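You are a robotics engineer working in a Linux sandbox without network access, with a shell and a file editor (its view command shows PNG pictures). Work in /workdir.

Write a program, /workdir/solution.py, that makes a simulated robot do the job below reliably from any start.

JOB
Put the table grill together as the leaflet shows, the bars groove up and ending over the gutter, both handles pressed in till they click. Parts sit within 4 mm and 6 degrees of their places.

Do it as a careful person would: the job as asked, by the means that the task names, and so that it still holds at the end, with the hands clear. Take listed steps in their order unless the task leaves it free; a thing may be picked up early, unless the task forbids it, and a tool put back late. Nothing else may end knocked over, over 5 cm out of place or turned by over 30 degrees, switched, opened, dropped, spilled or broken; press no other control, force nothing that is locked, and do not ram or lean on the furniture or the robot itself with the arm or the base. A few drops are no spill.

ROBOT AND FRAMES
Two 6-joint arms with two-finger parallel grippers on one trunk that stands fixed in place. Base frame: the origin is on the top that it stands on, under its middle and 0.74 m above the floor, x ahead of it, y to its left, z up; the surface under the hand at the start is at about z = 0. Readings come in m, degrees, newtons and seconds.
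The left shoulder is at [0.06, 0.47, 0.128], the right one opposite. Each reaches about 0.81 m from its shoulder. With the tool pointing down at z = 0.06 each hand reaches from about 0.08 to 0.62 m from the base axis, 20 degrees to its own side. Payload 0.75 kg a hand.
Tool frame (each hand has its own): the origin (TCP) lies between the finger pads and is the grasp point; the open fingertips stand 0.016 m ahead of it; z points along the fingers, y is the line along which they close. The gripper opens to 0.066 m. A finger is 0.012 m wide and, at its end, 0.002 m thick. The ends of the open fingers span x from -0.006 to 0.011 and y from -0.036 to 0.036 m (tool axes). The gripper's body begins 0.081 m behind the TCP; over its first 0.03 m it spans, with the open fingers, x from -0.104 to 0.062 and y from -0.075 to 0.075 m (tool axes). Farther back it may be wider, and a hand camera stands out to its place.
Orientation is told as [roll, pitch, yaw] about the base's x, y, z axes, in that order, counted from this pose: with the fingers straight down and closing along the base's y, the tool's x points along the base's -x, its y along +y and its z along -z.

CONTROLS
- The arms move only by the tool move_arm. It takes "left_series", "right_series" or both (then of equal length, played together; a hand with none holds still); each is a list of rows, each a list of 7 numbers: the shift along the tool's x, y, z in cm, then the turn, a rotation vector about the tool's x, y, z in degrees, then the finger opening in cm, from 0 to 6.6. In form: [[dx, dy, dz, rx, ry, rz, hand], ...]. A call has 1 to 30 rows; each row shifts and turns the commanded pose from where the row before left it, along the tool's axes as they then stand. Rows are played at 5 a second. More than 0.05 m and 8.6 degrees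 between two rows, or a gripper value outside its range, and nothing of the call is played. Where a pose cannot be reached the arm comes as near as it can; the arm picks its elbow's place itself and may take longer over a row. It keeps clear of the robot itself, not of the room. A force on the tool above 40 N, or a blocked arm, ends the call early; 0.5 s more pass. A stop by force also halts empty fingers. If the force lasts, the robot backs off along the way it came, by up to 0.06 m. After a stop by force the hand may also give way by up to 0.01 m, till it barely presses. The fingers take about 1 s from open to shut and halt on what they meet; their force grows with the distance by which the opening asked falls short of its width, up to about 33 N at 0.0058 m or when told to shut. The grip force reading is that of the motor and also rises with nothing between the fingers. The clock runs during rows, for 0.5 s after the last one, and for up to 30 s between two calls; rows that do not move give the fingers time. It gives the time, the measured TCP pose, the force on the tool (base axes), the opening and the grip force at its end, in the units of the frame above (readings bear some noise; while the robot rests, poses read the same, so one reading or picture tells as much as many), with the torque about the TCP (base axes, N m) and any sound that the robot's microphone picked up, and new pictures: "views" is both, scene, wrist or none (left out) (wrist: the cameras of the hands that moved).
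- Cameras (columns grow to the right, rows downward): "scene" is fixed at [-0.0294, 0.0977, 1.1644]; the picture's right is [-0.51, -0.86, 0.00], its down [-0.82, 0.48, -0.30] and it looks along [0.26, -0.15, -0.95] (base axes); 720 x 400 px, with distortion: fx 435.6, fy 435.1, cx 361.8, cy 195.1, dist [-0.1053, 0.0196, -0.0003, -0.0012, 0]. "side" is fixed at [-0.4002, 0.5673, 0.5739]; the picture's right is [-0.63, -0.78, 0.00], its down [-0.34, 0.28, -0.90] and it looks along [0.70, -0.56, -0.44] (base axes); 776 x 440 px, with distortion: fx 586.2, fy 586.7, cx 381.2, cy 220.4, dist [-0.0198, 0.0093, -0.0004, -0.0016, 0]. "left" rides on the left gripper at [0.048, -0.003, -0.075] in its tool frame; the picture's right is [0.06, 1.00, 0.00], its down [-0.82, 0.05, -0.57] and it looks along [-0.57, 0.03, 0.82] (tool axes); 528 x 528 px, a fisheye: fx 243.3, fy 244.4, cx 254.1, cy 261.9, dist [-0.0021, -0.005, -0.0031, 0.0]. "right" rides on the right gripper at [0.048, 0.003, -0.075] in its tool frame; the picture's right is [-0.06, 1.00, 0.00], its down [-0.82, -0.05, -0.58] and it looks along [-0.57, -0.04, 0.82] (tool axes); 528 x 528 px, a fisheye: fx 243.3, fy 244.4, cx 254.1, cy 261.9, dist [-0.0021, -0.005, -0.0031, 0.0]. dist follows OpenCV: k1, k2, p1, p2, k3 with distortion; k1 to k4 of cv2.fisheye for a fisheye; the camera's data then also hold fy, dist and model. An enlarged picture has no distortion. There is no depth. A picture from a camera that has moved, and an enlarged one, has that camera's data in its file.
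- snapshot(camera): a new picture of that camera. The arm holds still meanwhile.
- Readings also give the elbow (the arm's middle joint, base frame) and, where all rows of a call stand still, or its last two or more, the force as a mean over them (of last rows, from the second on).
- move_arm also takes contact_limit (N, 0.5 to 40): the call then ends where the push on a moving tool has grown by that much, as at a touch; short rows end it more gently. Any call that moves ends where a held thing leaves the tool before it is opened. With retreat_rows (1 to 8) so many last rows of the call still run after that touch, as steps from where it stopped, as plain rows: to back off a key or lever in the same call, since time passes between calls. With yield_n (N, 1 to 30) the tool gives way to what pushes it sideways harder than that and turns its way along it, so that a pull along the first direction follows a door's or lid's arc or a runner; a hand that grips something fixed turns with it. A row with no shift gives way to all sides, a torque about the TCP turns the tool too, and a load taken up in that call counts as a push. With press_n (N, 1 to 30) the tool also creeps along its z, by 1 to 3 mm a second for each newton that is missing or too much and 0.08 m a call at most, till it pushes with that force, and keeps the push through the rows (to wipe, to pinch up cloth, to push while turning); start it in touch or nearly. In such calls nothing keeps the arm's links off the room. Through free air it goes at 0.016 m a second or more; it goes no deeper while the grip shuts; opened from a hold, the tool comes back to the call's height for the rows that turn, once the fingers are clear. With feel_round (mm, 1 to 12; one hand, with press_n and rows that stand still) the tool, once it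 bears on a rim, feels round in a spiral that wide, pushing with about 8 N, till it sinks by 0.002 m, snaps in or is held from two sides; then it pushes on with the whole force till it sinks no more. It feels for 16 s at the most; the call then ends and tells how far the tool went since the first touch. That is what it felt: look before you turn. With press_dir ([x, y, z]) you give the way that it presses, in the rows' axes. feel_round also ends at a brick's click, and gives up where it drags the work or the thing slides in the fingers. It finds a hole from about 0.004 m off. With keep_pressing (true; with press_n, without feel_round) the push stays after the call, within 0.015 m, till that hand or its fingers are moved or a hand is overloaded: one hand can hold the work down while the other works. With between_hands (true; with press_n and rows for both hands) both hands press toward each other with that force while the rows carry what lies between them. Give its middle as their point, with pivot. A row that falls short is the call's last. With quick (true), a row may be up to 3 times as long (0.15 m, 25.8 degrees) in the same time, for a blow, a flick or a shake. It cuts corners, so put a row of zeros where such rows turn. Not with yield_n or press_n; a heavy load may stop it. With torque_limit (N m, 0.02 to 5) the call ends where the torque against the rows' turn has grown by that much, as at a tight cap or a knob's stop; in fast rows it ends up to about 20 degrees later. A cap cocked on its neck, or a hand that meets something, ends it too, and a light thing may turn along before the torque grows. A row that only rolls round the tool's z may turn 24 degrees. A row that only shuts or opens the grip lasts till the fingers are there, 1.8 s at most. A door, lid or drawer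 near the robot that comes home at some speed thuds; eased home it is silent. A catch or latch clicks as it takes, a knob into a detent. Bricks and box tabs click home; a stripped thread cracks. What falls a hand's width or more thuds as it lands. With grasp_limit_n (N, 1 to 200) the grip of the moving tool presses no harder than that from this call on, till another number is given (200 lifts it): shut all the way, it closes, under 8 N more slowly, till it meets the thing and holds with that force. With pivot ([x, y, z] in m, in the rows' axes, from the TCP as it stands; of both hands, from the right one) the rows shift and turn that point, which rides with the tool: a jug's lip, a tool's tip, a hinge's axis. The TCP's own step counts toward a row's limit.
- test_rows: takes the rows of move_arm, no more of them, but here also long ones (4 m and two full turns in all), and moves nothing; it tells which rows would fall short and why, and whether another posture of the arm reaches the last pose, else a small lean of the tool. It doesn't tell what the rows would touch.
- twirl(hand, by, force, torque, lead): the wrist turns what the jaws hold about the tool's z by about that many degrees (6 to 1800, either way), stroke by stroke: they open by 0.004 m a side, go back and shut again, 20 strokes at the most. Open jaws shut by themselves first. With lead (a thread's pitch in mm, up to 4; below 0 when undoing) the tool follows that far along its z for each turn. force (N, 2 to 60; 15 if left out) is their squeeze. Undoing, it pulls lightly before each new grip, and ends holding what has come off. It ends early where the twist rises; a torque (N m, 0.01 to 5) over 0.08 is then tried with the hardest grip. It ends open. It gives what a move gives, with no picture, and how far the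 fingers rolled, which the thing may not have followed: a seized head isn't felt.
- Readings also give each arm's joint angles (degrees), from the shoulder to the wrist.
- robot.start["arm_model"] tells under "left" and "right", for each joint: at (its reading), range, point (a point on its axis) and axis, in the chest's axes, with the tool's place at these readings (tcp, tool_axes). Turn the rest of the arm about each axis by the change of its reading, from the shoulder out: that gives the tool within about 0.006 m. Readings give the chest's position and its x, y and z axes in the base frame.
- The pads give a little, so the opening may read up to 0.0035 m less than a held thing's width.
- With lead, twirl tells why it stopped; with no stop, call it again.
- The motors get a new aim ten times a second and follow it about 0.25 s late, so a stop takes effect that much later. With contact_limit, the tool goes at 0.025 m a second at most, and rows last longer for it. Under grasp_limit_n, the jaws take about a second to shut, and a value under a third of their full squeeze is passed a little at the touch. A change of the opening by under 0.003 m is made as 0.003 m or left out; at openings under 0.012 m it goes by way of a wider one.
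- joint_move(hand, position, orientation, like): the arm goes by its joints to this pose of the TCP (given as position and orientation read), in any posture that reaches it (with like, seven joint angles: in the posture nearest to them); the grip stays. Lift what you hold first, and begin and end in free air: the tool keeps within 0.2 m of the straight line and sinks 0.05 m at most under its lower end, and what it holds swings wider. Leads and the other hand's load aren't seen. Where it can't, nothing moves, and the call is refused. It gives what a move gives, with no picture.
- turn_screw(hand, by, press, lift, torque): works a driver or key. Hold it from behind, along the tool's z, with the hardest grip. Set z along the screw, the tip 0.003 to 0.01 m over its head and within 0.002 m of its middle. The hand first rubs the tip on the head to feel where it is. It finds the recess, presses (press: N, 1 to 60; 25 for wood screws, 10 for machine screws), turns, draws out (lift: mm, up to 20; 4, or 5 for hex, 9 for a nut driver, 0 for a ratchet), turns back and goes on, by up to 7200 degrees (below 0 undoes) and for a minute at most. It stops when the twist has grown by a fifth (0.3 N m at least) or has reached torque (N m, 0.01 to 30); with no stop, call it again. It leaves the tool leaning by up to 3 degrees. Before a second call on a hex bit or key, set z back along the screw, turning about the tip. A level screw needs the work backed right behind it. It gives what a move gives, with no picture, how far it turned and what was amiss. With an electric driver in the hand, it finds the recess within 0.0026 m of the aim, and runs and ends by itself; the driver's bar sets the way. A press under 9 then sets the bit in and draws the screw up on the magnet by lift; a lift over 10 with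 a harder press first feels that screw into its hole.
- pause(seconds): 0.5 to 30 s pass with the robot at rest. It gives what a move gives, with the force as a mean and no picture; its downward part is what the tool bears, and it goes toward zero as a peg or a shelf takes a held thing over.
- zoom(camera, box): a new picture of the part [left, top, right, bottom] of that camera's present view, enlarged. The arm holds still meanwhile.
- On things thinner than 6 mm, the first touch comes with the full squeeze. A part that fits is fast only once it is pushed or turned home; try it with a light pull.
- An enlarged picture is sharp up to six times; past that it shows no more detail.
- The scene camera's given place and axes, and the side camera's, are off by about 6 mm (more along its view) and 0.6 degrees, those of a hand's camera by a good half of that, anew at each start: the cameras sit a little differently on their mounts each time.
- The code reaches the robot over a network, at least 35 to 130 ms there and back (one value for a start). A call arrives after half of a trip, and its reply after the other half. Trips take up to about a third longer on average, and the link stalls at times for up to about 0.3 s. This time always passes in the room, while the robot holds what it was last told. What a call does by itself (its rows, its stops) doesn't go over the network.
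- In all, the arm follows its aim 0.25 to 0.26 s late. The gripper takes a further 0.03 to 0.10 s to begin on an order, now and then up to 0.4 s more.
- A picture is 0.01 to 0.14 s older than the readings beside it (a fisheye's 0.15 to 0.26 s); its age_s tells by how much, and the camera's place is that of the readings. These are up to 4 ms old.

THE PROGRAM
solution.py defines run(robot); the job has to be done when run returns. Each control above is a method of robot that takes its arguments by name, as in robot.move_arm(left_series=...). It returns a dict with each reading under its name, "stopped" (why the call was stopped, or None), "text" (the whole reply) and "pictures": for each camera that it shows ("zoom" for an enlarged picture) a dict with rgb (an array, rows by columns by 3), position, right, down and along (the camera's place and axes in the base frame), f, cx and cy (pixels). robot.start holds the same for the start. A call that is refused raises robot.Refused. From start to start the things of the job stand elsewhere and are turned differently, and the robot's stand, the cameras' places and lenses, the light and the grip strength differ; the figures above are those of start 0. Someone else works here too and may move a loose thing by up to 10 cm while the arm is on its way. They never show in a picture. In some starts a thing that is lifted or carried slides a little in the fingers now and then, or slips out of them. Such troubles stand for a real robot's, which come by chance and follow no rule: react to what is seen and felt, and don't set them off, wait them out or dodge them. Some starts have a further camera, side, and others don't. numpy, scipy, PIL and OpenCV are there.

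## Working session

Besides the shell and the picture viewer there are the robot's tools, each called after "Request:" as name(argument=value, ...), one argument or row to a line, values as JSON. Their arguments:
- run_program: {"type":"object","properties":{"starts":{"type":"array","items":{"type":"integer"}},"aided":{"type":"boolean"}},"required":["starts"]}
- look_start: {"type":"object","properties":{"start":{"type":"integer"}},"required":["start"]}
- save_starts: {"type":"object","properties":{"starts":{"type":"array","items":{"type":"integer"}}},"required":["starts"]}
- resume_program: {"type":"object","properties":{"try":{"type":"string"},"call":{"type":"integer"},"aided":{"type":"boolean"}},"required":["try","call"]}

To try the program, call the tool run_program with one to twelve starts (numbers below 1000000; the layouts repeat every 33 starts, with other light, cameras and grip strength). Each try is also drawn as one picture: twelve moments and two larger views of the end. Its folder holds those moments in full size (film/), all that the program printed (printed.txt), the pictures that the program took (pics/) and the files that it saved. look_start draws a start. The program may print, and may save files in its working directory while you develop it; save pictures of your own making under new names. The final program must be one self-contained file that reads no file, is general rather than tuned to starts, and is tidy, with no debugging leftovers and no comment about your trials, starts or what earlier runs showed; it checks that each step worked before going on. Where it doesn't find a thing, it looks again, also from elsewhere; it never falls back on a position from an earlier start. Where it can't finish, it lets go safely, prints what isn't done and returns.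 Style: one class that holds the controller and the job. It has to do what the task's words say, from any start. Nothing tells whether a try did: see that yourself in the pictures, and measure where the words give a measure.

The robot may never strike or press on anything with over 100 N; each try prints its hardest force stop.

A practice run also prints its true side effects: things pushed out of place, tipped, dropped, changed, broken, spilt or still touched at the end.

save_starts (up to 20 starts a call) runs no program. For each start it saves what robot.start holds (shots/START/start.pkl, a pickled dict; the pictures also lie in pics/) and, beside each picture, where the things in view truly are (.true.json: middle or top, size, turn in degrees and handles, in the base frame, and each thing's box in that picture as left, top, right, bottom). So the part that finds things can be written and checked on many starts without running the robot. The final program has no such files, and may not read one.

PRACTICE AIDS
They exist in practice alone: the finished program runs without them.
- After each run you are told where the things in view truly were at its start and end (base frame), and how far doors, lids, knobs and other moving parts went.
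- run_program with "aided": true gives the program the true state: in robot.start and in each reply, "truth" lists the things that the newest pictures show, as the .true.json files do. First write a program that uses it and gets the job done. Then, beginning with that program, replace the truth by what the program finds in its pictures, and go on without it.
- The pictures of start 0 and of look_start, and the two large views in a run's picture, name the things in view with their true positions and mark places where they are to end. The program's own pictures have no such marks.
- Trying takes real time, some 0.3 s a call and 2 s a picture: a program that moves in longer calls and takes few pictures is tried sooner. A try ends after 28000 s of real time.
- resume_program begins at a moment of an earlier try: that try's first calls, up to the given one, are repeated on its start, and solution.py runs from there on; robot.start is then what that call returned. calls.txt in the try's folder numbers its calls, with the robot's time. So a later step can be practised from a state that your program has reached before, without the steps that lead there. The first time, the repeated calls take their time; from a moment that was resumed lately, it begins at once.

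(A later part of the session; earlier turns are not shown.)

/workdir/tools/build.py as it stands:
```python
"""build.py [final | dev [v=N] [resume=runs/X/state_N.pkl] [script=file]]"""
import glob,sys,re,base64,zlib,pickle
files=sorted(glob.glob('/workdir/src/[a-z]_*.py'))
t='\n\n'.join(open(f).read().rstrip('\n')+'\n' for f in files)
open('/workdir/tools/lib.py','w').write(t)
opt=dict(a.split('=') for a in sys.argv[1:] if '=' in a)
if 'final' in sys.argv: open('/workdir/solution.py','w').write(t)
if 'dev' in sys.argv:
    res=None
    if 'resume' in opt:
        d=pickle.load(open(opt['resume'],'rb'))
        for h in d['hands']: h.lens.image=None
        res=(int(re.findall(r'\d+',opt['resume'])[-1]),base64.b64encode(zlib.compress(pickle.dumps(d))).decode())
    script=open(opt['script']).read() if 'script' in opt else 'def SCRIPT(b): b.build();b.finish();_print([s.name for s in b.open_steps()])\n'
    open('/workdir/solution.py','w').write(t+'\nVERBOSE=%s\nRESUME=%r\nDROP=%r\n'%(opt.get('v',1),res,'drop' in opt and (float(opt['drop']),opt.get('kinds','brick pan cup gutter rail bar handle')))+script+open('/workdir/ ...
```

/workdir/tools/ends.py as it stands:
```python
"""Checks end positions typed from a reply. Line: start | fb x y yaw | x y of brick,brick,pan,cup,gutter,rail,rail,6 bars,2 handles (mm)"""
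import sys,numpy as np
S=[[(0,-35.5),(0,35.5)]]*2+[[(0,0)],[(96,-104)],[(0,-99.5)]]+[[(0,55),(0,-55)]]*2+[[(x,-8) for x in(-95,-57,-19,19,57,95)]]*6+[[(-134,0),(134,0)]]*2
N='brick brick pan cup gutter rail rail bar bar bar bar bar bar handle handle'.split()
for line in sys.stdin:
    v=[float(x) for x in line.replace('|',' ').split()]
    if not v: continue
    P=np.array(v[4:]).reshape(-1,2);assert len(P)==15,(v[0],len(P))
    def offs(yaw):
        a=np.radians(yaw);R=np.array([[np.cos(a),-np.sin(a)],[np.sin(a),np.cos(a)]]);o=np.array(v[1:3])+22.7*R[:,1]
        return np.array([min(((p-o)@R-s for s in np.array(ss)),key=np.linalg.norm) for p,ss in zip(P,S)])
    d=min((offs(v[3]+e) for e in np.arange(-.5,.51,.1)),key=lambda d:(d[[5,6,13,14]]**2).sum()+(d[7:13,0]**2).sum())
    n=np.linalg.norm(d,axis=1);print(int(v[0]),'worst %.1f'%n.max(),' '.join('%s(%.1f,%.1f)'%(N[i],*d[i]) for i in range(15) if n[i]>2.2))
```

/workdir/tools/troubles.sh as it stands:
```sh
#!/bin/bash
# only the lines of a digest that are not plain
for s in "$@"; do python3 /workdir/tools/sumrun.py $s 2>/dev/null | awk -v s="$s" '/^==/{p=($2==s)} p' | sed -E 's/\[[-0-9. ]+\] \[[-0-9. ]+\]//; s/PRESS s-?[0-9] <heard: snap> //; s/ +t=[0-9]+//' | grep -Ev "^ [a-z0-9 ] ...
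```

Request:
run_program(
  starts=[136,155,138,139,142,143,145,147,148,149,151,152],
)

```text
start 136: the program ran to its end; ended at 1587 s after 820 calls; force stops 0; side effects: none; picture: runs/045_start136/film.png
truly, at the start (base frame, m): grill firebox middle [0.33, 0.029, 0.051], turned -88.0 degrees; fire brick middle [0.34, -0.19, 0.01], turned 2.0 degrees; fire brick middle [0.337, -0.284, 0.01], turned -12.0 degrees; ember pan middle [0.358, -0.478, 0.01], turned 69.0 degrees; grease cup middle [0.58, -0.268, 0.017], turned 99.0 degrees; grease gutter middle [0.5, -0.196, 0.009], turned 92.0 degrees; notched rail middle [0.46, 0.3, 0.02], turned -90.0 degrees; notched rail middle [0.549, 0.313, 0.015], turned -99.0 degrees; grooved grill bar middle [0.347, 0.448, 0.007], turned -48.0 degrees; grooved grill bar middle [0.315, 0.357, 0.019], turned -90.0 degrees; grooved grill bar middle [0.315, 0.319, 0.019], turned -90.0 degrees; grooved grill bar middle [0.315, 0.281, 0.019], turned -90.0 degrees; grooved grill bar middle [0.315, 0.243, 0.019], turned -90.0 degrees; grooved grill bar middle [0.315, 0.205, 0.019], turned -90.0 degrees; wooden grill handle middle [0.525, 0.043, 0.04], turned -90.0 degrees; wooden grill handle middle [0.548, 0.131, 0.007], turned 19.0 degrees
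truly, at the end (base frame, m): grill firebox middle [0.328, 0.028, 0.051], turned -89.0 degrees; fire brick middle [0.387, 0.028, 0.042], turned -89.0 degrees; fire brick middle [0.316, 0.027, 0.042], turned -89.0 degrees; ember pan middle [0.35, 0.029, 0.062], turned -89.0 degrees; grease cup middle [0.249, -0.07, 0.039], turned 130.0 degrees; grease gutter middle [0.251, 0.027, 0.075], turned 91.0 degrees; notched rail middle [0.296, 0.027, 0.093], turned 91.0 degrees; notched rail middle [0.406, 0.03, 0.098], turned -89.0 degrees; grooved grill bar middle [0.343, -0.067, 0.108], turned 91.0 degrees; grooved grill bar middle [0.34, 0.123, 0.108], turned -89.0 degrees; grooved grill bar middle [0.342, 0.085, 0.108], turned -89.0 degrees; grooved grill bar middle [0.343, 0.047, 0.108], turned 91.0 degrees; grooved grill bar middle [0.345, 0.009, 0.108], turned 91.0 degrees; grooved grill bar middle [0.343, -0.029, 0.108], turned 91.0 degrees; wooden grill handle middle [0.353, -0.106, 0.104], turned -89.0 degrees; wooden grill handle middle [0.348, 0.162, 0.104], turned 92.0 degrees
[]

start 155: the program ran to its end; ended at 1584 s after 845 calls; force stops 1, the hardest at 40 N; side effects: none; picture: runs/045_start155/film.png
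truly, at the start (base frame, m): grill firebox middle [0.294, -0.09, 0.051], turned 83.0 degrees; fire brick middle [0.339, -0.309, 0.01], turned 3.0 degrees; fire brick middle [0.32, -0.382, 0.01], turned 0.0 degrees; ember pan middle [0.353, -0.539, 0.01], turned -137.0 degrees; grease cup middle [0.586, -0.409, 0.017], turned -52.0 degrees; grease gutter middle [0.515, -0.283, 0.009], turned -93.0 degrees; notched rail middle [0.453, 0.185, 0.02], turned -84.0 degrees; notched rail middle [0.574, 0.206, 0.015], turned -92.0 degrees; grooved grill bar middle [0.315, 0.295, 0.019], turned -90.0 degrees; grooved grill bar middle [0.315, 0.257, 0.019], turned -90.0 degrees; grooved grill bar middle [0.198, 0.36, 0.009], turned 96.0 degrees; grooved grill bar middle [0.315, 0.181, 0.019], turned -90.0 degrees; grooved grill bar middle [0.315, 0.143, 0.019], turned -90.0 degrees; grooved grill bar middle [0.315, 0.105, 0.019], turned -90.0 degrees; wooden grill handle middle [0.48, -0.099, 0.038], turned -143.0 degrees; wooden grill handle middle [0.527, 0.025, 0.007], turned 88.0 degrees
truly, at the end (base frame, m): grill firebox middle [0.294, -0.09, 0.051], turned 83.0 degrees; fire brick middle [0.235, -0.081, 0.042], turned 83.0 degrees; fire brick middle [0.306, -0.091, 0.042], turned 83.0 degrees; ember pan middle [0.273, -0.087, 0.062], turned -98.0 degrees; grease cup middle [0.387, -0.005, 0.039], turned 119.0 degrees; grease gutter middle [0.37, -0.098, 0.075], turned -97.0 degrees; notched rail middle [0.327, -0.093, 0.093], turned -97.0 degrees; notched rail middle [0.218, -0.079, 0.098], turned -97.0 degrees; grooved grill bar middle [0.275, -0.144, 0.108], turned -97.0 degrees; grooved grill bar middle [0.278, -0.106, 0.108], turned 83.0 degrees; grooved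 grill bar middle [0.27, -0.182, 0.108], turned 83.0 degrees; grooved grill bar middle [0.287, -0.031, 0.108], turned 83.0 degrees; grooved grill bar middle [0.282, -0.068, 0.108], turned -97.0 degrees; grooved grill bar middle [0.293, 0.007, 0.108], turned -97.0 degrees; wooden grill handle middle [0.254, -0.22, 0.104], turned -97.0 degrees; wooden grill handle middle [0.289, 0.046, 0.104], turned 83.0 degrees
[]

start 138: the program ran to its end; ended at 1473 s after 754 calls; force stops 0; side effects: none; picture: runs/045_start138/film.png
truly, at the start (base frame, m): grill firebox middle [0.349, 0.102, 0.051], turned -85.0 degrees; fire brick middle [0.32, -0.1, 0.01], turned 0.0 degrees; fire brick middle [0.371, -0.179, 0.01], turned 0.0 degrees; ember pan middle [0.281, -0.335, 0.01], turned -1.0 degrees; grease cup middle [0.609, -0.169, 0.017], turned -54.0 degrees; grease gutter middle [0.543, -0.139, 0.009], turned -87.0 degrees; notched rail middle [0.46, 0.4, 0.02], turned -90.0 degrees; notched rail middle [0.564, 0.385, 0.015], turned -83.0 degrees; grooved grill bar middle [0.315, 0.495, 0.019], turned -90.0 degrees; grooved grill bar middle [0.315, 0.457, 0.019], turned -90.0 degrees; grooved grill bar middle [0.315, 0.419, 0.019], turned -90.0 degrees; grooved grill bar middle [0.315, 0.381, 0.019], turned -90.0 degrees; grooved grill bar middle [0.315, 0.343, 0.019], turned -90.0 degrees; grooved grill bar middle [0.315, 0.305, 0.019], turned -90.0 degrees; wooden grill handle middle [0.526, 0.011, 0.007], turned -13.0 degrees; wooden grill handle middle [0.525, 0.21, 0.007], turned -86.0 degrees
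truly, at the end (base frame, m): grill firebox middle [0.349, 0.102, 0.051], turned -85.0 degrees; fire brick middle [0.406, 0.108, 0.042], turned 95.0 degrees; fire brick middle [0.336, 0.1, 0.042], turned 95.0 degrees; ember pan middle [0.372, 0.106, 0.062], turned -85.0 degrees; grease cup middle [0.275, 0.0, 0.039], turned -47.0 degrees; grease gutter middle [0.273, 0.097, 0.075], turned -85.0 degrees; notched rail middle [0.317, 0.099, 0.093], turned 95.0 degrees; notched rail middle [0.426, 0.108, 0.098], turned 95.0 degrees; grooved grill bar middle [0.359, 0.159, 0.108], turned -85.0 degrees; grooved grill bar middle [0.361, 0.122, 0.108], turned 95.0 degrees; grooved grill bar middle [0.366, 0.084, 0.108], turned 95.0 degrees; grooved grill bar middle [0.367, 0.046, 0.108], turned 95.0 degrees; grooved grill bar middle [0.353, 0.197, 0.108], turned -85.0 degrees; grooved grill bar middle [0.37, 0.008, 0.108], turned -85.0 degrees; wooden grill handle middle [0.382, -0.03, 0.104], turned -85.0 degrees; wooden grill handle middle [0.36, 0.237, 0.104], turned 95.0 degrees
[]

start 139: the program ran to its end; ended at 1636 s after 848 calls; force stops 0; side effects: none; picture: runs/045_start139/film.png
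truly, at the start (base frame, m): grill firebox middle [0.233, 0.093, 0.051], turned -16.0 degrees; fire brick middle [0.321, -0.091, 0.01], turned 0.0 degrees; fire brick middle [0.24, -0.193, 0.01], turned 10.0 degrees; ember pan middle [0.291, -0.379, 0.01], turned -165.0 degrees; grease cup middle [0.469, -0.064, 0.017], turned 74.0 degrees; grease gutter middle [0.502, -0.216, 0.009], turned -64.0 degrees; notched rail middle [0.46, 0.4, 0.02], turned -90.0 degrees; notched rail middle [0.51, 0.4, 0.02], turned -90.0 degrees; grooved grill bar middle [0.388, 0.618, 0.009], turned -56.0 degrees; grooved grill bar middle [0.315, 0.457, 0.019], turned -90.0 degrees; grooved grill bar middle [0.315, 0.419, 0.019], turned -90.0 degrees; grooved grill bar middle [0.315, 0.381, 0.019], turned -90.0 degrees; grooved grill bar middle [0.315, 0.343, 0.019], turned -90.0 degrees; grooved grill bar middle [0.569, 0.35, 0.009], turned 5.0 degrees; wooden grill handle middle [0.565, -0.011, 0.007], turned 12.0 degrees; wooden grill handle middle [0.459, 0.226, 0.007], turned 170.0 degrees
truly, at the end (base frame, m): grill firebox middle [0.243, 0.176, 0.051], turned -17.0 degrees; fire brick middle [0.26, 0.231, 0.042], turned -17.0 degrees; fire brick middle [0.24, 0.164, 0.042], turned 163.0 degrees; ember pan middle [0.251, 0.197, 0.062], turned 164.0 degrees; grease cup middle [0.311, 0.071, 0.039], turned 57.0 degrees; grease gutter middle [0.223, 0.103, 0.075], turned 163.0 degrees; notched rail middle [0.265, 0.25, 0.098], turned 163.0 degrees; notched rail middle [0.234, 0.144, 0.093], turned 163.0 degrees; grooved grill bar middle [0.192, 0.205, 0.108], turned -16.0 degrees; grooved grill bar middle [0.229, 0.195, 0.108], turned -16.0 degrees; grooved grill bar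 middle [0.338, 0.163, 0.108], turned 164.0 degrees; grooved grill bar middle [0.302, 0.174, 0.108], turned -17.0 degrees; grooved grill bar middle [0.265, 0.184, 0.108], turned 164.0 degrees; grooved grill bar middle [0.156, 0.217, 0.108], turned -16.0 degrees; wooden grill handle middle [0.377, 0.159, 0.104], turned -17.0 degrees; wooden grill handle middle [0.121, 0.236, 0.104], turned -16.0 degrees
[]

start 142: the program ran to its end; ended at 1492 s after 755 calls; force stops 0; side effects: none; picture: runs/045_start142/film.png
truly, at the start (base frame, m): grill firebox middle [0.237, 0.066, 0.051], turned 1.0 degrees; fire brick middle [0.327, -0.096, 0.01], turned -6.0 degrees; fire brick middle [0.325, -0.174, 0.01], turned 2.0 degrees; ember pan middle [0.432, -0.35, 0.01], turned -87.0 degrees; grease cup middle [0.603, -0.167, 0.017], turned 30.0 degrees; grease gutter middle [0.536, -0.163, 0.009], turned -94.0 degrees; notched rail middle [0.46, 0.4, 0.02], turned -90.0 degrees; notched rail middle [0.51, 0.4, 0.02], turned -90.0 degrees; grooved grill bar middle [0.315, 0.495, 0.019], turned -90.0 degrees; grooved grill bar middle [0.315, 0.457, 0.019], turned -90.0 degrees; grooved grill bar middle [0.315, 0.419, 0.019], turned -90.0 degrees; grooved grill bar middle [0.576, 0.401, 0.009], turned -177.0 degrees; grooved grill bar middle [0.315, 0.343, 0.019], turned -90.0 degrees; grooved grill bar middle [0.315, 0.305, 0.019], turned -90.0 degrees; wooden grill handle middle [0.532, 0.215, 0.007], turned -89.0 degrees; wooden grill handle middle [0.576, 0.012, 0.007], turned -179.0 degrees
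truly, at the end (base frame, m): grill firebox middle [0.237, 0.065, 0.051], turned 1.0 degrees; fire brick middle [0.237, 0.052, 0.042], turned 1.0 degrees; fire brick middle [0.237, 0.122, 0.042], turned -179.0 degrees; ember pan middle [0.237, 0.086, 0.062], turned -179.0 degrees; grease cup middle [0.335, -0.015, 0.039], turned 151.0 degrees; grease gutter middle [0.239, -0.011, 0.075], turned 1.0 degrees; notched rail middle [0.236, 0.142, 0.098], turned -179.0 degrees; notched rail middle [0.238, 0.032, 0.093], turned -179.0 degrees; grooved grill bar middle [0.256, 0.081, 0.108], turned -179.0 degrees; grooved grill bar middle [0.294, 0.079, 0.108], turned 1.0 degrees; grooved grill bar middle [0.332, 0.081, 0.108], turned -179.0 degrees; grooved grill bar middle [0.142, 0.075, 0.108], turned 1.0 degrees; grooved grill bar middle [0.218, 0.079, 0.108], turned -179.0 degrees; grooved grill bar middle [0.18, 0.077, 0.108], turned -179.0 degrees; wooden grill handle middle [0.103, 0.084, 0.104], turned -179.0 degrees; wooden grill handle middle [0.371, 0.09, 0.104], turned 2.0 degrees
[]

start 143: the program ran to its end; ended at 1502 s after 765 calls; force stops 0; side effects: none; picture: runs/045_start143/film.png
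truly, at the start (base frame, m): grill firebox middle [0.344, -0.038, 0.051], turned -92.0 degrees; fire brick middle [0.292, -0.243, 0.01], turned 0.0 degrees; fire brick middle [0.235, -0.328, 0.01], turned -5.0 degrees; ember pan middle [0.323, -0.489, 0.01], turned -143.0 degrees; grease cup middle [0.498, -0.244, 0.017], turned -169.0 degrees; grease gutter middle [0.636, -0.309, 0.009], turned -176.0 degrees; notched rail middle [0.46, 0.25, 0.02], turned -90.0 degrees; notched rail middle [0.541, 0.257, 0.015], turned -95.0 degrees; grooved grill bar middle [0.315, 0.345, 0.019], turned -90.0 degrees; grooved grill bar middle [0.331, 0.437, 0.009], turned 72.0 degrees; grooved grill bar middle [0.315, 0.269, 0.019], turned -90.0 degrees; grooved grill bar middle [0.315, 0.231, 0.019], turned -90.0 degrees; grooved grill bar middle [0.315, 0.193, 0.019], turned -90.0 degrees; grooved grill bar middle [0.315, 0.155, 0.019], turned -90.0 degrees; wooden grill handle middle [0.53, 0.07, 0.007], turned -94.0 degrees; wooden grill handle middle [0.51, -0.164, 0.007], turned -103.0 degrees
truly, at the end (base frame, m): grill firebox middle [0.344, -0.037, 0.051], turned -92.0 degrees; fire brick middle [0.402, -0.041, 0.042], turned -92.0 degrees; fire brick middle [0.332, -0.036, 0.042], turned -92.0 degrees; ember pan middle [0.365, -0.038, 0.062], turned -92.0 degrees; grease cup middle [0.26, -0.13, 0.039], turned 174.0 degrees; grease gutter middle [0.267, -0.034, 0.075], turned 88.0 degrees; notched rail middle [0.311, -0.037, 0.093], turned -92.0 degrees; notched rail middle [0.421, -0.041, 0.098], turned -92.0 degrees; grooved grill bar middle [0.363, 0.056, 0.108], turned -92.0 degrees; grooved grill bar middle [0.36, 0.018, 0.108], turned -92.0 degrees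; grooved grill bar middle [0.355, -0.096, 0.108], turned -92.0 degrees; grooved grill bar middle [0.357, -0.058, 0.108], turned 88.0 degrees; grooved grill bar middle [0.359, -0.02, 0.108], turned -92.0 degrees; grooved grill bar middle [0.357, -0.134, 0.108], turned 88.0 degrees; wooden grill handle middle [0.372, 0.096, 0.104], turned 88.0 degrees; wooden grill handle middle [0.361, -0.172, 0.104], turned -92.0 degrees
[]

start 145: the program ran to its end; ended at 1823 s after 894 calls; force stops 0; side effects: none; picture: runs/045_start145/film.png
truly, at the start (base frame, m): grill firebox middle [0.244, 0.003, 0.051], turned -96.0 degrees; fire brick middle [0.228, -0.205, 0.01], turned -3.0 degrees; fire brick middle [0.261, -0.286, 0.01], turned 5.0 degrees; ember pan middle [0.287, -0.431, 0.01], turned -178.0 degrees; grease cup middle [0.401, -0.319, 0.017], turned 175.0 degrees; grease gutter middle [0.476, -0.277, 0.009], turned -98.0 degrees; notched rail middle [0.41, 0.3, 0.02], turned -90.0 degrees; notched rail middle [0.486, 0.3, 0.015], turned -93.0 degrees; grooved grill bar middle [0.265, 0.395, 0.019], turned -90.0 degrees; grooved grill bar middle [0.265, 0.357, 0.019], turned -90.0 degrees; grooved grill bar middle [0.368, 0.5, 0.009], turned 87.0 degrees; grooved grill bar middle [0.265, 0.281, 0.019], turned -90.0 degrees; grooved grill bar middle [0.265, 0.243, 0.019], turned -90.0 degrees; grooved grill bar middle [0.536, 0.239, 0.007], turned 0.0 degrees; wooden grill handle middle [0.435, 0.055, 0.02], turned -29.0 degrees; wooden grill handle middle [0.527, -0.102, 0.007], turned 178.0 degrees
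truly, at the end (base frame, m): grill firebox middle [0.244, 0.003, 0.051], turned -96.0 degrees; fire brick middle [0.302, -0.004, 0.042], turned -96.0 degrees; fire brick middle [0.232, 0.005, 0.042], turned 84.0 degrees; ember pan middle [0.267, 0.001, 0.062], turned -96.0 degrees; grease cup middle [0.153, -0.083, 0.039], turned 4.0 degrees; grease gutter middle [0.168, 0.011, 0.075], turned -96.0 degrees; notched rail middle [0.212, 0.006, 0.093], turned 84.0 degrees; notched rail middle [0.322, -0.006, 0.098], turned -96.0 degrees; grooved grill bar middle [0.259, 0.02, 0.108], turned -96.0 degrees; grooved grill bar middle [0.264, 0.058, 0.108], turned -96.0 degrees; grooved grill bar middle [0.269, 0.095, 0.108], turned 84.0 degrees; grooved grill bar middle [0.248, -0.093, 0.108], turned 84.0 degrees; grooved grill bar middle [0.255, -0.018, 0.108], turned -96.0 degrees; grooved grill bar middle [0.25, -0.055, 0.108], turned 84.0 degrees; wooden grill handle middle [0.252, -0.133, 0.104], turned 84.0 degrees; wooden grill handle middle [0.281, 0.134, 0.104], turned 84.0 degrees
[]

start 147: the program ran to its end; ended at 2073 s after 1005 calls; force stops 1, the hardest at 52 N; side effects: none; picture: runs/045_start147/film.png
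truly, at the start (base frame, m): grill firebox middle [0.325, -0.043, 0.051], turned -86.0 degrees; fire brick middle [0.241, -0.251, 0.01], turned -173.0 degrees; fire brick middle [0.26, -0.338, 0.01], turned 3.0 degrees; ember pan middle [0.29, -0.509, 0.01], turned -49.0 degrees; grease cup middle [0.431, -0.319, 0.017], turned 147.0 degrees; grease gutter middle [0.522, -0.285, 0.009], turned -90.0 degrees; notched rail middle [0.46, 0.25, 0.02], turned -90.0 degrees; notched rail middle [0.532, 0.238, 0.015], turned -90.0 degrees; grooved grill bar middle [0.315, 0.345, 0.019], turned -90.0 degrees; grooved grill bar middle [0.315, 0.307, 0.019], turned -90.0 degrees; grooved grill bar middle [0.315, 0.269, 0.019], turned -90.0 degrees; grooved grill bar middle [0.315, 0.231, 0.019], turned -90.0 degrees; grooved grill bar middle [0.247, 0.412, 0.009], turned -81.0 degrees; grooved grill bar middle [0.315, 0.155, 0.019], turned -90.0 degrees; wooden grill handle middle [0.629, -0.335, 0.007], turned 86.0 degrees; wooden grill handle middle [0.51, -0.119, 0.036], turned 138.0 degrees
truly, at the end (base frame, m): grill firebox middle [0.324, -0.043, 0.051], turned -86.0 degrees; fire brick middle [0.381, -0.041, 0.042], turned 94.0 degrees; fire brick middle [0.312, -0.043, 0.042], turned 94.0 degrees; ember pan middle [0.348, -0.04, 0.062], turned 93.0 degrees; grease cup middle [0.249, -0.144, 0.039], turned 1.0 degrees; grease gutter middle [0.247, -0.047, 0.075], turned 94.0 degrees; notched rail middle [0.402, -0.039, 0.098], turned -86.0 degrees; notched rail middle [0.292, -0.045, 0.093], turned -86.0 degrees; grooved grill bar middle [0.334, 0.015, 0.108], turned -87.0 degrees; grooved grill bar middle [0.337, -0.023, 0.108], turned 93.0 degrees; grooved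 grill bar middle [0.339, -0.061, 0.108], turned 93.0 degrees; grooved grill bar middle [0.342, -0.099, 0.108], turned 93.0 degrees; grooved grill bar middle [0.332, 0.053, 0.108], turned -87.0 degrees; grooved grill bar middle [0.346, -0.137, 0.108], turned -87.0 degrees; wooden grill handle middle [0.355, -0.175, 0.104], turned -86.0 degrees; wooden grill handle middle [0.338, 0.092, 0.104], turned 94.0 degrees
[]

start 148: the program ran to its end; ended at 1585 s after 817 calls; force stops 0; side effects: none; picture: runs/045_start148/film.png
truly, at the start (base frame, m): grill firebox middle [0.347, -0.005, 0.051], turned -97.0 degrees; fire brick middle [0.32, -0.2, 0.01], turned 0.0 degrees; fire brick middle [0.212, -0.28, 0.01], turned -5.0 degrees; ember pan middle [0.319, -0.436, 0.01], turned -174.0 degrees; grease cup middle [0.588, -0.397, 0.017], turned -55.0 degrees; grease gutter middle [0.586, -0.296, 0.009], turned -179.0 degrees; notched rail middle [0.46, 0.3, 0.02], turned -90.0 degrees; notched rail middle [0.51, 0.3, 0.02], turned -90.0 degrees; grooved grill bar middle [0.246, 0.5, 0.009], turned -10.0 degrees; grooved grill bar middle [0.315, 0.357, 0.019], turned -90.0 degrees; grooved grill bar middle [0.315, 0.319, 0.019], turned -90.0 degrees; grooved grill bar middle [0.315, 0.281, 0.019], turned -90.0 degrees; grooved grill bar middle [0.315, 0.243, 0.019], turned -90.0 degrees; grooved grill bar middle [0.629, 0.367, 0.009], turned -157.0 degrees; wooden grill handle middle [0.561, -0.223, 0.007], turned -5.0 degrees; wooden grill handle middle [0.466, -0.107, 0.007], turned -124.0 degrees
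truly, at the end (base frame, m): grill firebox middle [0.347, -0.005, 0.051], turned -97.0 degrees; fire brick middle [0.404, -0.013, 0.042], turned 83.0 degrees; fire brick middle [0.335, -0.002, 0.042], turned 83.0 degrees; ember pan middle [0.369, -0.006, 0.062], turned -97.0 degrees; grease cup middle [0.254, -0.089, 0.039], turned -47.0 degrees; grease gutter middle [0.272, 0.005, 0.075], turned -97.0 degrees; notched rail middle [0.315, 0.0, 0.093], turned 83.0 degrees; notched rail middle [0.425, -0.014, 0.098], turned -97.0 degrees; grooved grill bar middle [0.369, 0.05, 0.108], turned 83.0 degrees; grooved grill bar middle [0.35, -0.101, 0.108], turned 83.0 degrees; grooved grill bar middle [0.354, -0.063, 0.108], turned 83.0 degrees; grooved grill bar middle [0.358, -0.025, 0.108], turned -97.0 degrees; grooved grill bar middle [0.364, 0.013, 0.108], turned 83.0 degrees; grooved grill bar middle [0.373, 0.088, 0.108], turned 83.0 degrees; wooden grill handle middle [0.386, 0.126, 0.104], turned -98.0 degrees; wooden grill handle middle [0.353, -0.14, 0.104], turned 82.0 degrees
[]

start 149: the program ran to its end; ended at 1658 s after 847 calls; force stops 0; side effects: none; picture: runs/045_start149/film.png
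truly, at the start (base frame, m): grill firebox middle [0.287, 0.062, 0.051], turned -90.0 degrees; fire brick middle [0.205, -0.152, 0.01], turned 0.0 degrees; fire brick middle [0.31, -0.256, 0.01], turned 2.0 degrees; ember pan middle [0.371, -0.393, 0.01], turned 169.0 degrees; grease cup middle [0.595, -0.195, 0.017], turned -104.0 degrees; grease gutter middle [0.471, -0.177, 0.009], turned -96.0 degrees; notched rail middle [0.41, 0.35, 0.02], turned -90.0 degrees; notched rail middle [0.484, 0.343, 0.015], turned -93.0 degrees; grooved grill bar middle [0.265, 0.445, 0.019], turned -90.0 degrees; grooved grill bar middle [0.265, 0.407, 0.019], turned -90.0 degrees; grooved grill bar middle [0.312, 0.539, 0.009], turned -102.0 degrees; grooved grill bar middle [0.265, 0.331, 0.019], turned -90.0 degrees; grooved grill bar middle [0.265, 0.293, 0.019], turned -90.0 degrees; grooved grill bar middle [0.265, 0.255, 0.019], turned -90.0 degrees; wooden grill handle middle [0.378, -0.152, 0.007], turned -112.0 degrees; wooden grill handle middle [0.433, 0.024, 0.025], turned -166.0 degrees
truly, at the end (base frame, m): grill firebox middle [0.287, 0.062, 0.051], turned -90.0 degrees; fire brick middle [0.345, 0.061, 0.042], turned 90.0 degrees; fire brick middle [0.275, 0.063, 0.042], turned -90.0 degrees; ember pan middle [0.309, 0.062, 0.062], turned -90.0 degrees; grease cup middle [0.206, -0.034, 0.039], turned -105.0 degrees; grease gutter middle [0.211, 0.062, 0.075], turned 90.0 degrees; notched rail middle [0.255, 0.063, 0.093], turned 90.0 degrees; notched rail middle [0.364, 0.063, 0.098], turned 90.0 degrees; grooved grill bar middle [0.303, 0.158, 0.108], turned -90.0 degrees; grooved grill bar middle [0.301, 0.044, 0.108], turned -90.0 degrees; grooved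 grill bar middle [0.301, 0.082, 0.108], turned 90.0 degrees; grooved grill bar middle [0.302, 0.006, 0.108], turned 90.0 degrees; grooved grill bar middle [0.301, -0.032, 0.108], turned 90.0 degrees; grooved grill bar middle [0.303, 0.12, 0.108], turned 90.0 degrees; wooden grill handle middle [0.31, 0.196, 0.104], turned 90.0 degrees; wooden grill handle middle [0.31, -0.072, 0.104], turned -90.0 degrees
[]

start 151: the program ran to its end; ended at 1471 s after 795 calls; force stops 0; side effects: none; picture: runs/045_start151/film.png
truly, at the start (base frame, m): grill firebox middle [0.327, 0.116, 0.051], turned 88.0 degrees; fire brick middle [0.316, -0.082, 0.01], turned 0.0 degrees; fire brick middle [0.316, -0.221, 0.01], turned 12.0 degrees; ember pan middle [0.389, -0.399, 0.01], turned -152.0 degrees; grease cup middle [0.56, -0.023, 0.017], turned -88.0 degrees; grease gutter middle [0.493, -0.115, 0.009], turned -100.0 degrees; notched rail middle [0.46, 0.4, 0.02], turned -90.0 degrees; notched rail middle [0.51, 0.4, 0.02], turned -90.0 degrees; grooved grill bar middle [0.315, 0.495, 0.019], turned -90.0 degrees; grooved grill bar middle [0.315, 0.457, 0.019], turned -90.0 degrees; grooved grill bar middle [0.215, 0.586, 0.009], turned 105.0 degrees; grooved grill bar middle [0.315, 0.381, 0.019], turned -90.0 degrees; grooved grill bar middle [0.315, 0.343, 0.019], turned -90.0 degrees; grooved grill bar middle [0.594, 0.43, 0.009], turned -21.0 degrees; wooden grill handle middle [0.596, -0.178, 0.007], turned -126.0 degrees; wooden grill handle middle [0.6, 0.153, 0.016], turned 180.0 degrees
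truly, at the end (base frame, m): grill firebox middle [0.326, 0.117, 0.051], turned 88.0 degrees; fire brick middle [0.269, 0.117, 0.042], turned -92.0 degrees; fire brick middle [0.338, 0.117, 0.042], turned 88.0 degrees; ember pan middle [0.305, 0.117, 0.062], turned 88.0 degrees; grease cup middle [0.411, 0.21, 0.039], turned 166.0 degrees; grease gutter middle [0.403, 0.116, 0.075], turned -92.0 degrees; notched rail middle [0.359, 0.115, 0.093], turned -92.0 degrees; notched rail middle [0.249, 0.118, 0.098], turned -92.0 degrees; grooved grill bar middle [0.312, 0.135, 0.108], turned -92.0 degrees; grooved grill bar middle [0.312, 0.097, 0.108], turned 88.0 degrees; grooved grill bar middle [0.31, 0.059, 0.108], turned 88.0 degrees; grooved grill bar middle [0.313, 0.211, 0.108], turned -92.0 degrees; grooved grill bar middle [0.314, 0.173, 0.108], turned 88.0 degrees; grooved grill bar middle [0.309, 0.021, 0.108], turned 88.0 degrees; wooden grill handle middle [0.3, -0.017, 0.104], turned -92.0 degrees; wooden grill handle middle [0.307, 0.251, 0.104], turned -92.0 degrees
[]

start 152: the program ran to its end; ended at 1365 s after 723 calls; force stops 0; side effects: none; picture: runs/045_start152/film.png
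truly, at the start (base frame, m): grill firebox middle [0.279, -0.03, 0.051], turned -169.0 degrees; fire brick middle [0.296, -0.213, 0.01], turned -1.0 degrees; fire brick middle [0.32, -0.282, 0.01], turned 0.0 degrees; ember pan middle [0.349, -0.453, 0.01], turned 97.0 degrees; grease cup middle [0.495, -0.164, 0.017], turned -174.0 degrees; grease gutter middle [0.55, -0.306, 0.009], turned -7.0 degrees; notched rail middle [0.46, 0.3, 0.02], turned -90.0 degrees; notched rail middle [0.51, 0.3, 0.02], turned -90.0 degrees; grooved grill bar middle [0.369, 0.493, 0.009], turned -25.0 degrees; grooved grill bar middle [0.315, 0.357, 0.019], turned -90.0 degrees; grooved grill bar middle [0.315, 0.319, 0.019], turned -90.0 degrees; grooved grill bar middle [0.315, 0.281, 0.019], turned -90.0 degrees; grooved grill bar middle [0.315, 0.243, 0.019], turned -90.0 degrees; grooved grill bar middle [0.315, 0.205, 0.019], turned -90.0 degrees; wooden grill handle middle [0.561, 0.336, 0.007], turned -99.0 degrees; wooden grill handle middle [0.359, 0.159, 0.007], turned 103.0 degrees
truly, at the end (base frame, m): grill firebox middle [0.279, -0.029, 0.051], turned -169.0 degrees; fire brick middle [0.291, -0.085, 0.042], turned 11.0 degrees; fire brick middle [0.275, -0.017, 0.042], turned 11.0 degrees; ember pan middle [0.283, -0.05, 0.062], turned 12.0 degrees; grease cup middle [0.169, 0.032, 0.039], turned -13.0 degrees; grease gutter middle [0.265, 0.046, 0.075], turned 11.0 degrees; notched rail middle [0.273, 0.003, 0.093], turned 11.0 degrees; notched rail middle [0.295, -0.105, 0.098], turned 11.0 degrees; grooved grill bar middle [0.376, -0.026, 0.108], turned 11.0 degrees; grooved grill bar middle [0.339, -0.033, 0.108], turned -169.0 degrees; grooved grill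 bar middle [0.189, -0.062, 0.108], turned -169.0 degrees; grooved grill bar middle [0.227, -0.056, 0.108], turned 11.0 degrees; grooved grill bar middle [0.264, -0.046, 0.108], turned -169.0 degrees; grooved grill bar middle [0.301, -0.038, 0.108], turned -169.0 degrees; wooden grill handle middle [0.152, -0.077, 0.104], turned -169.0 degrees; wooden grill handle middle [0.415, -0.025, 0.104], turned -168.0 degrees
[]
```

```bash
cd /workdir && export OMP_NUM_THREADS=1 && python3 tools/build.py final && cmp solution.py tools/final_044.py; python3 tools/ends.py <<'E'
136 | 328 28 -89 | 387 28 316 27 350 29 249 -70 251 27 296 27 406 30 343 -67 340 123 342 85 343 47 345 9 343 -29 353 -106 348 162
155 | 294 -90 83 | 235 -81 306 -91 273 -87 387 -5 370 -98 327 -93 218 -79 275 -144 278 -106 270 -182 287 -31 282 -68 293 7 254 -220 289 46
138 | 349 102 -85 | 406 108 336 100 372 106 275 0 273 97 317 99 426 108 359 159 361 122 366 84 367 46 353 197 370 8 382 -30 360 237
139 | 243 176 -17 | 260 231 240 164 251 197 311 71 223 103 265 250 234 144 192 205 229 195 338 163 302 174 265 184 156 217 377 159 121 236
142 | 237 65 1 | 237 52 237 122 237 86 335 -15 239 -11 236 142 238 32 256 81 294 79 332 81 142 75 218 79 180 77 103 84 371 90
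143 | 344 -37 -92 | 402 -41 332 -36 365 -38 260 -130 267 -34 311 -37 421 -41 363 56 360 18 355 -96 357 -58 359 -20 357 -134 372 96 361 -172
145 | 244 3 -96 | 302 -4 232 5 267 1 153 -83 168 11 212 6 322 -6 259 20 264 58 269 95 248 -93 255 -18 250 -55 252 -133 281 134
147 | 324 -43 -86 | 381 -41 312 -43 348 -40 249 -144 247 -47 402 -39 292 -45 334 15 337 -23 339 -61 342 -99 332 53 346 -137 355 -175 338 92
148 | 347 -5 -97 | 404 -13 335 -2 369 -6 254 -89 272 5 315 0 425 -14 369 50 350 -101 354 -63 358 -25 364 13 373 88 386 126 353 -140
149 | 287 62 -90 | 345 61 275 63 309 62 206 -34 211 62 255 63 364 63 303 158 301 44 301 82 302 6 301 -32 303 120 310 196 310 -72
151 | 326 117 88 | 269 117 338 117 305 117 411 210 403 116 359 115 249 118 312 135 312 97 310 59 313 211 314 173 309 21 300 -17 307 251
152 | 279 -29 -169 | 291 -85 275 -17 283 -50 169 32 265 46 273 3 295 -105 376 -26 339 -33 189 -62 227 -56 264 -46 301 -38 152 -77 415 -25
E
W=200 tools/troubles.sh $(cd runs; ls -d 045_*)
```

```text
136 worst 2.0 
155 worst 3.1 bar(1.0,-2.9) bar(0.7,-2.9)
138 worst 3.2 pan(-2.1,0.5) bar(0.6,-3.1)
139 worst 2.1 
142 worst 2.7 bar(0.2,-2.7)
143 worst 2.9 bar(1.3,2.5)
145 worst 2.4 bar(-0.0,-2.4)
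147 worst 2.1 
148 worst 1.8 
149 worst 1.9 
151 worst 1.9 
152 worst 1.7 
== 045_start136
 brick 2[163] R5 < (right hand): the held thing left the tool> 
     !![99] the brick has slipped out of the fingers  pick glide _2    send STOCK (han:0.62! bri:0.57! bar:0.39 n=20) R6 s-0
 bar 6[674] L21 < (left hand): the held thing left the tool> 
     !![586] the bar has slipped out of the fingers  pick glide _2    send STOCK (bar:0.65! han:0.62! bar:0.39 n=20) L18 HO s1
 END sim 1[820] sim 1587 real 1984
== 045_start138
 ember pan[234] 
     !![169] the pan is not where it was seen  inspect STOCK (pan:0.79! han:0.54 bar:0.33 n=20) R2 s0
 END sim 1[754] sim 1473 real 1829
== 045_start139
     !![43] the firebox is not where it was seen  calibrate STOCK
 END sim 1[848] sim 1636 real 2057
== 045_start142
 END sim 1[755] sim 1492 real 1850
== 045_start143
 ember pan[199] 
     !![139] the pan is not where it was seen  inspect STOCK (pan:0.63! han:0.52 bar:0.39 n=20) R0 s-0
 END sim 1[765] sim 1502 real 1881
== 045_start145
 brick 2[163] R3 < (right hand): the held thing left the tool> 
     !![100] the brick has slipped out of the fingers  pick glide _2    send STOCK (gut:0.49 bri:0.64! bar:0.51 n=20) R3 s-0
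 bar 1[445] L1 < (left hand): the held thing left the tool> 
     !![383] the bar has slipped out of the fingers  install travel _2    send STOCK (bar:0.65! bar:0.50 n=20) L10 s0
 bar 5[688] L4 < (left hand): the held thing left the tool> 
     !![569] the bar has slipped out of the fingers  install travel _2    send STOCK (bar:0.76! bar:0.50 n=20) L11 < (left hand): the held thing left the tool> 
     !![611] the bar has slipped out of the fingers  pick glide _2    send STOCK (bar:0.75! blo:0.57! bar:0.50 n=21) L20 HO s1
 END sim 1[894] sim 1823 real 2221
== 045_start147
 brick 1[141] (bar:0.44 n=20) R2 < (right hand): the force on the tool passed its limit at 52 N > 
     !![61] stopped in row 8 (right hand): the force on the tool passed its limit at 52 N (the readings are from after the stop); the commande R3 s3 s2 
     !![99] the brick does not sit right  verify R16 s0
 brick 2[220] 
     !![151] the brick is not where it was seen  inspect STOCK (han:0.54 bri:0.77! bar:0.45 n=20) R3 s2 s-1
 gutter[357] R0 s3 s3 s3
 lower rail[483] L1 < (left hand): the held thing left the tool> 
     !![418] the rail has slipped out of the fingers  pick glide _2    send STOCK (han:0.54 rai:0.82! bar:0.45 n=20) L2 s0
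 bar 1[572] L1 < (left hand): the held thing left the tool> 
     !![508] the bar has slipped out of the fingers  pick glide _2    send STOCK (bar:0.69! bar:0.40 n=20) L11 s0
 bar 2[648] L7 < (left hand): the held thing left the tool> 
     !![588] the bar has slipped out of the fingers  pick glide _2    send STOCK (bar:0.60! han:0.55 bar:0.40 n=20) L7 s1
 bar 3[726] L7 < (left hand): the held thing left the tool> 
     !![663] the bar has slipped out of the fingers  install travel _2    send STOCK (bar:0.70! han:0.49 bar:0.46 n=20) L8 s0
 handle 2[986] R4 
     !![960] no free way  install travel route s1
 END sim 2[1005] sim 2073 real 2469
== 045_start148
 handle 2[798] 
     !![626] no handle is to be seen  pick choose STOCK 
     strays 2s [('1.06'  ([440.9 -73. 86.2])) ('1.06'  ([432.6 -74. 123.8])) ('1.05'  ([441.4 -80.1 77.5])) ('1.05'  ([428.8 -74.4 131.5]))] truth [] (bar:0.46 han:1.06! n=20) R13 HO <heard: thud,  (l
     !![690] the handle has slipped out of the fingers  install travel _2    send STOCK 
     strays 2s [('0.89'  ([110.1 601.3 32.6])) ('0.74'  ([178.1 600. 33.8])) ('0.72'  ([111.9 577.8 44.8])) ('0.72'  ([ 255.3 -585.2 43.4]))] truth [] 
     !![725] the handle is not where it was seen  inspect 
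     !![731] the handle is not where it was seen  inspect 
     !![742] the handle is not where it was seen  inspect 
     strays 1s [('1.08'  ([ -40.9 -276. 6.8])) ('0.85'  ([ -34.2 -261.5 10.2])) ('0.84'  ([ -31.4 -249.7 14.2])) ('0.82'  ([ 24.1 -281.2 43.7]))] truth [] (bar:0.46 han:1.08! n=20) R8 s1
 END sim 1[817] sim 1585 real 2056
== 045_start149
 gutter[295] R0 < (right hand): the held thing left the tool> 
     !![230] the gutter has slipped out of the fingers  pick glide _2    send STOCK (han:0.52! han:0.50 gut:0.65! blo:0.46 bar:0.43 n=20) R0 s0
 upper rail[366] L2 s5 s5 s4 s5 s1
 bar 6[666] L4 < (left hand): the held thing left the tool> 
     !![606] the bar has slipped out of the fingers  pick glide _2    send STOCK (bar:0.72! han:0.57! han:0.50! bar:0.43 n=20) L4 s0
 END sim 1[847] sim 1658 real 2072
== 045_start151
 bar 2[447] L4 
     !![426] the bar has shifted in the fingers  install s1
     !![592] the bar does not sit right  verify
 handle 2[776] L20 HO HO s19 s18 s1
 END sim 1[795] sim 1471 real 1889
== 045_start152
 END sim 1[723] sim 1365 real 1737
== 045_start155
 gutter[252] R0 s6 s6 s-1
 lower rail[436] L1 < (left hand): the held thing left the tool> 
     !![308] the rail has slipped out of the fingers  pick glide _2    send STOCK (han:0.62! han:0.50 rai:0.74! bar:0.41 n=20) L1 < (left hand): the force on the tool passed its limit at 40 N > 
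     !![350] stopped in row 4 (left hand): the force on the tool passed its limit at 40 N (the readings are from after the stop); the commanded 
     !![356] the rail has shifted in the fingers  install PD s3 STOCK (han:0.60! han:0.49 rai:0.81! bar:0.42 n=20) R1 s0
 bar 6[701] L4 s5 s4 s4 s4 s3 s2
 END sim 1[845] sim 1584 real 2044
```

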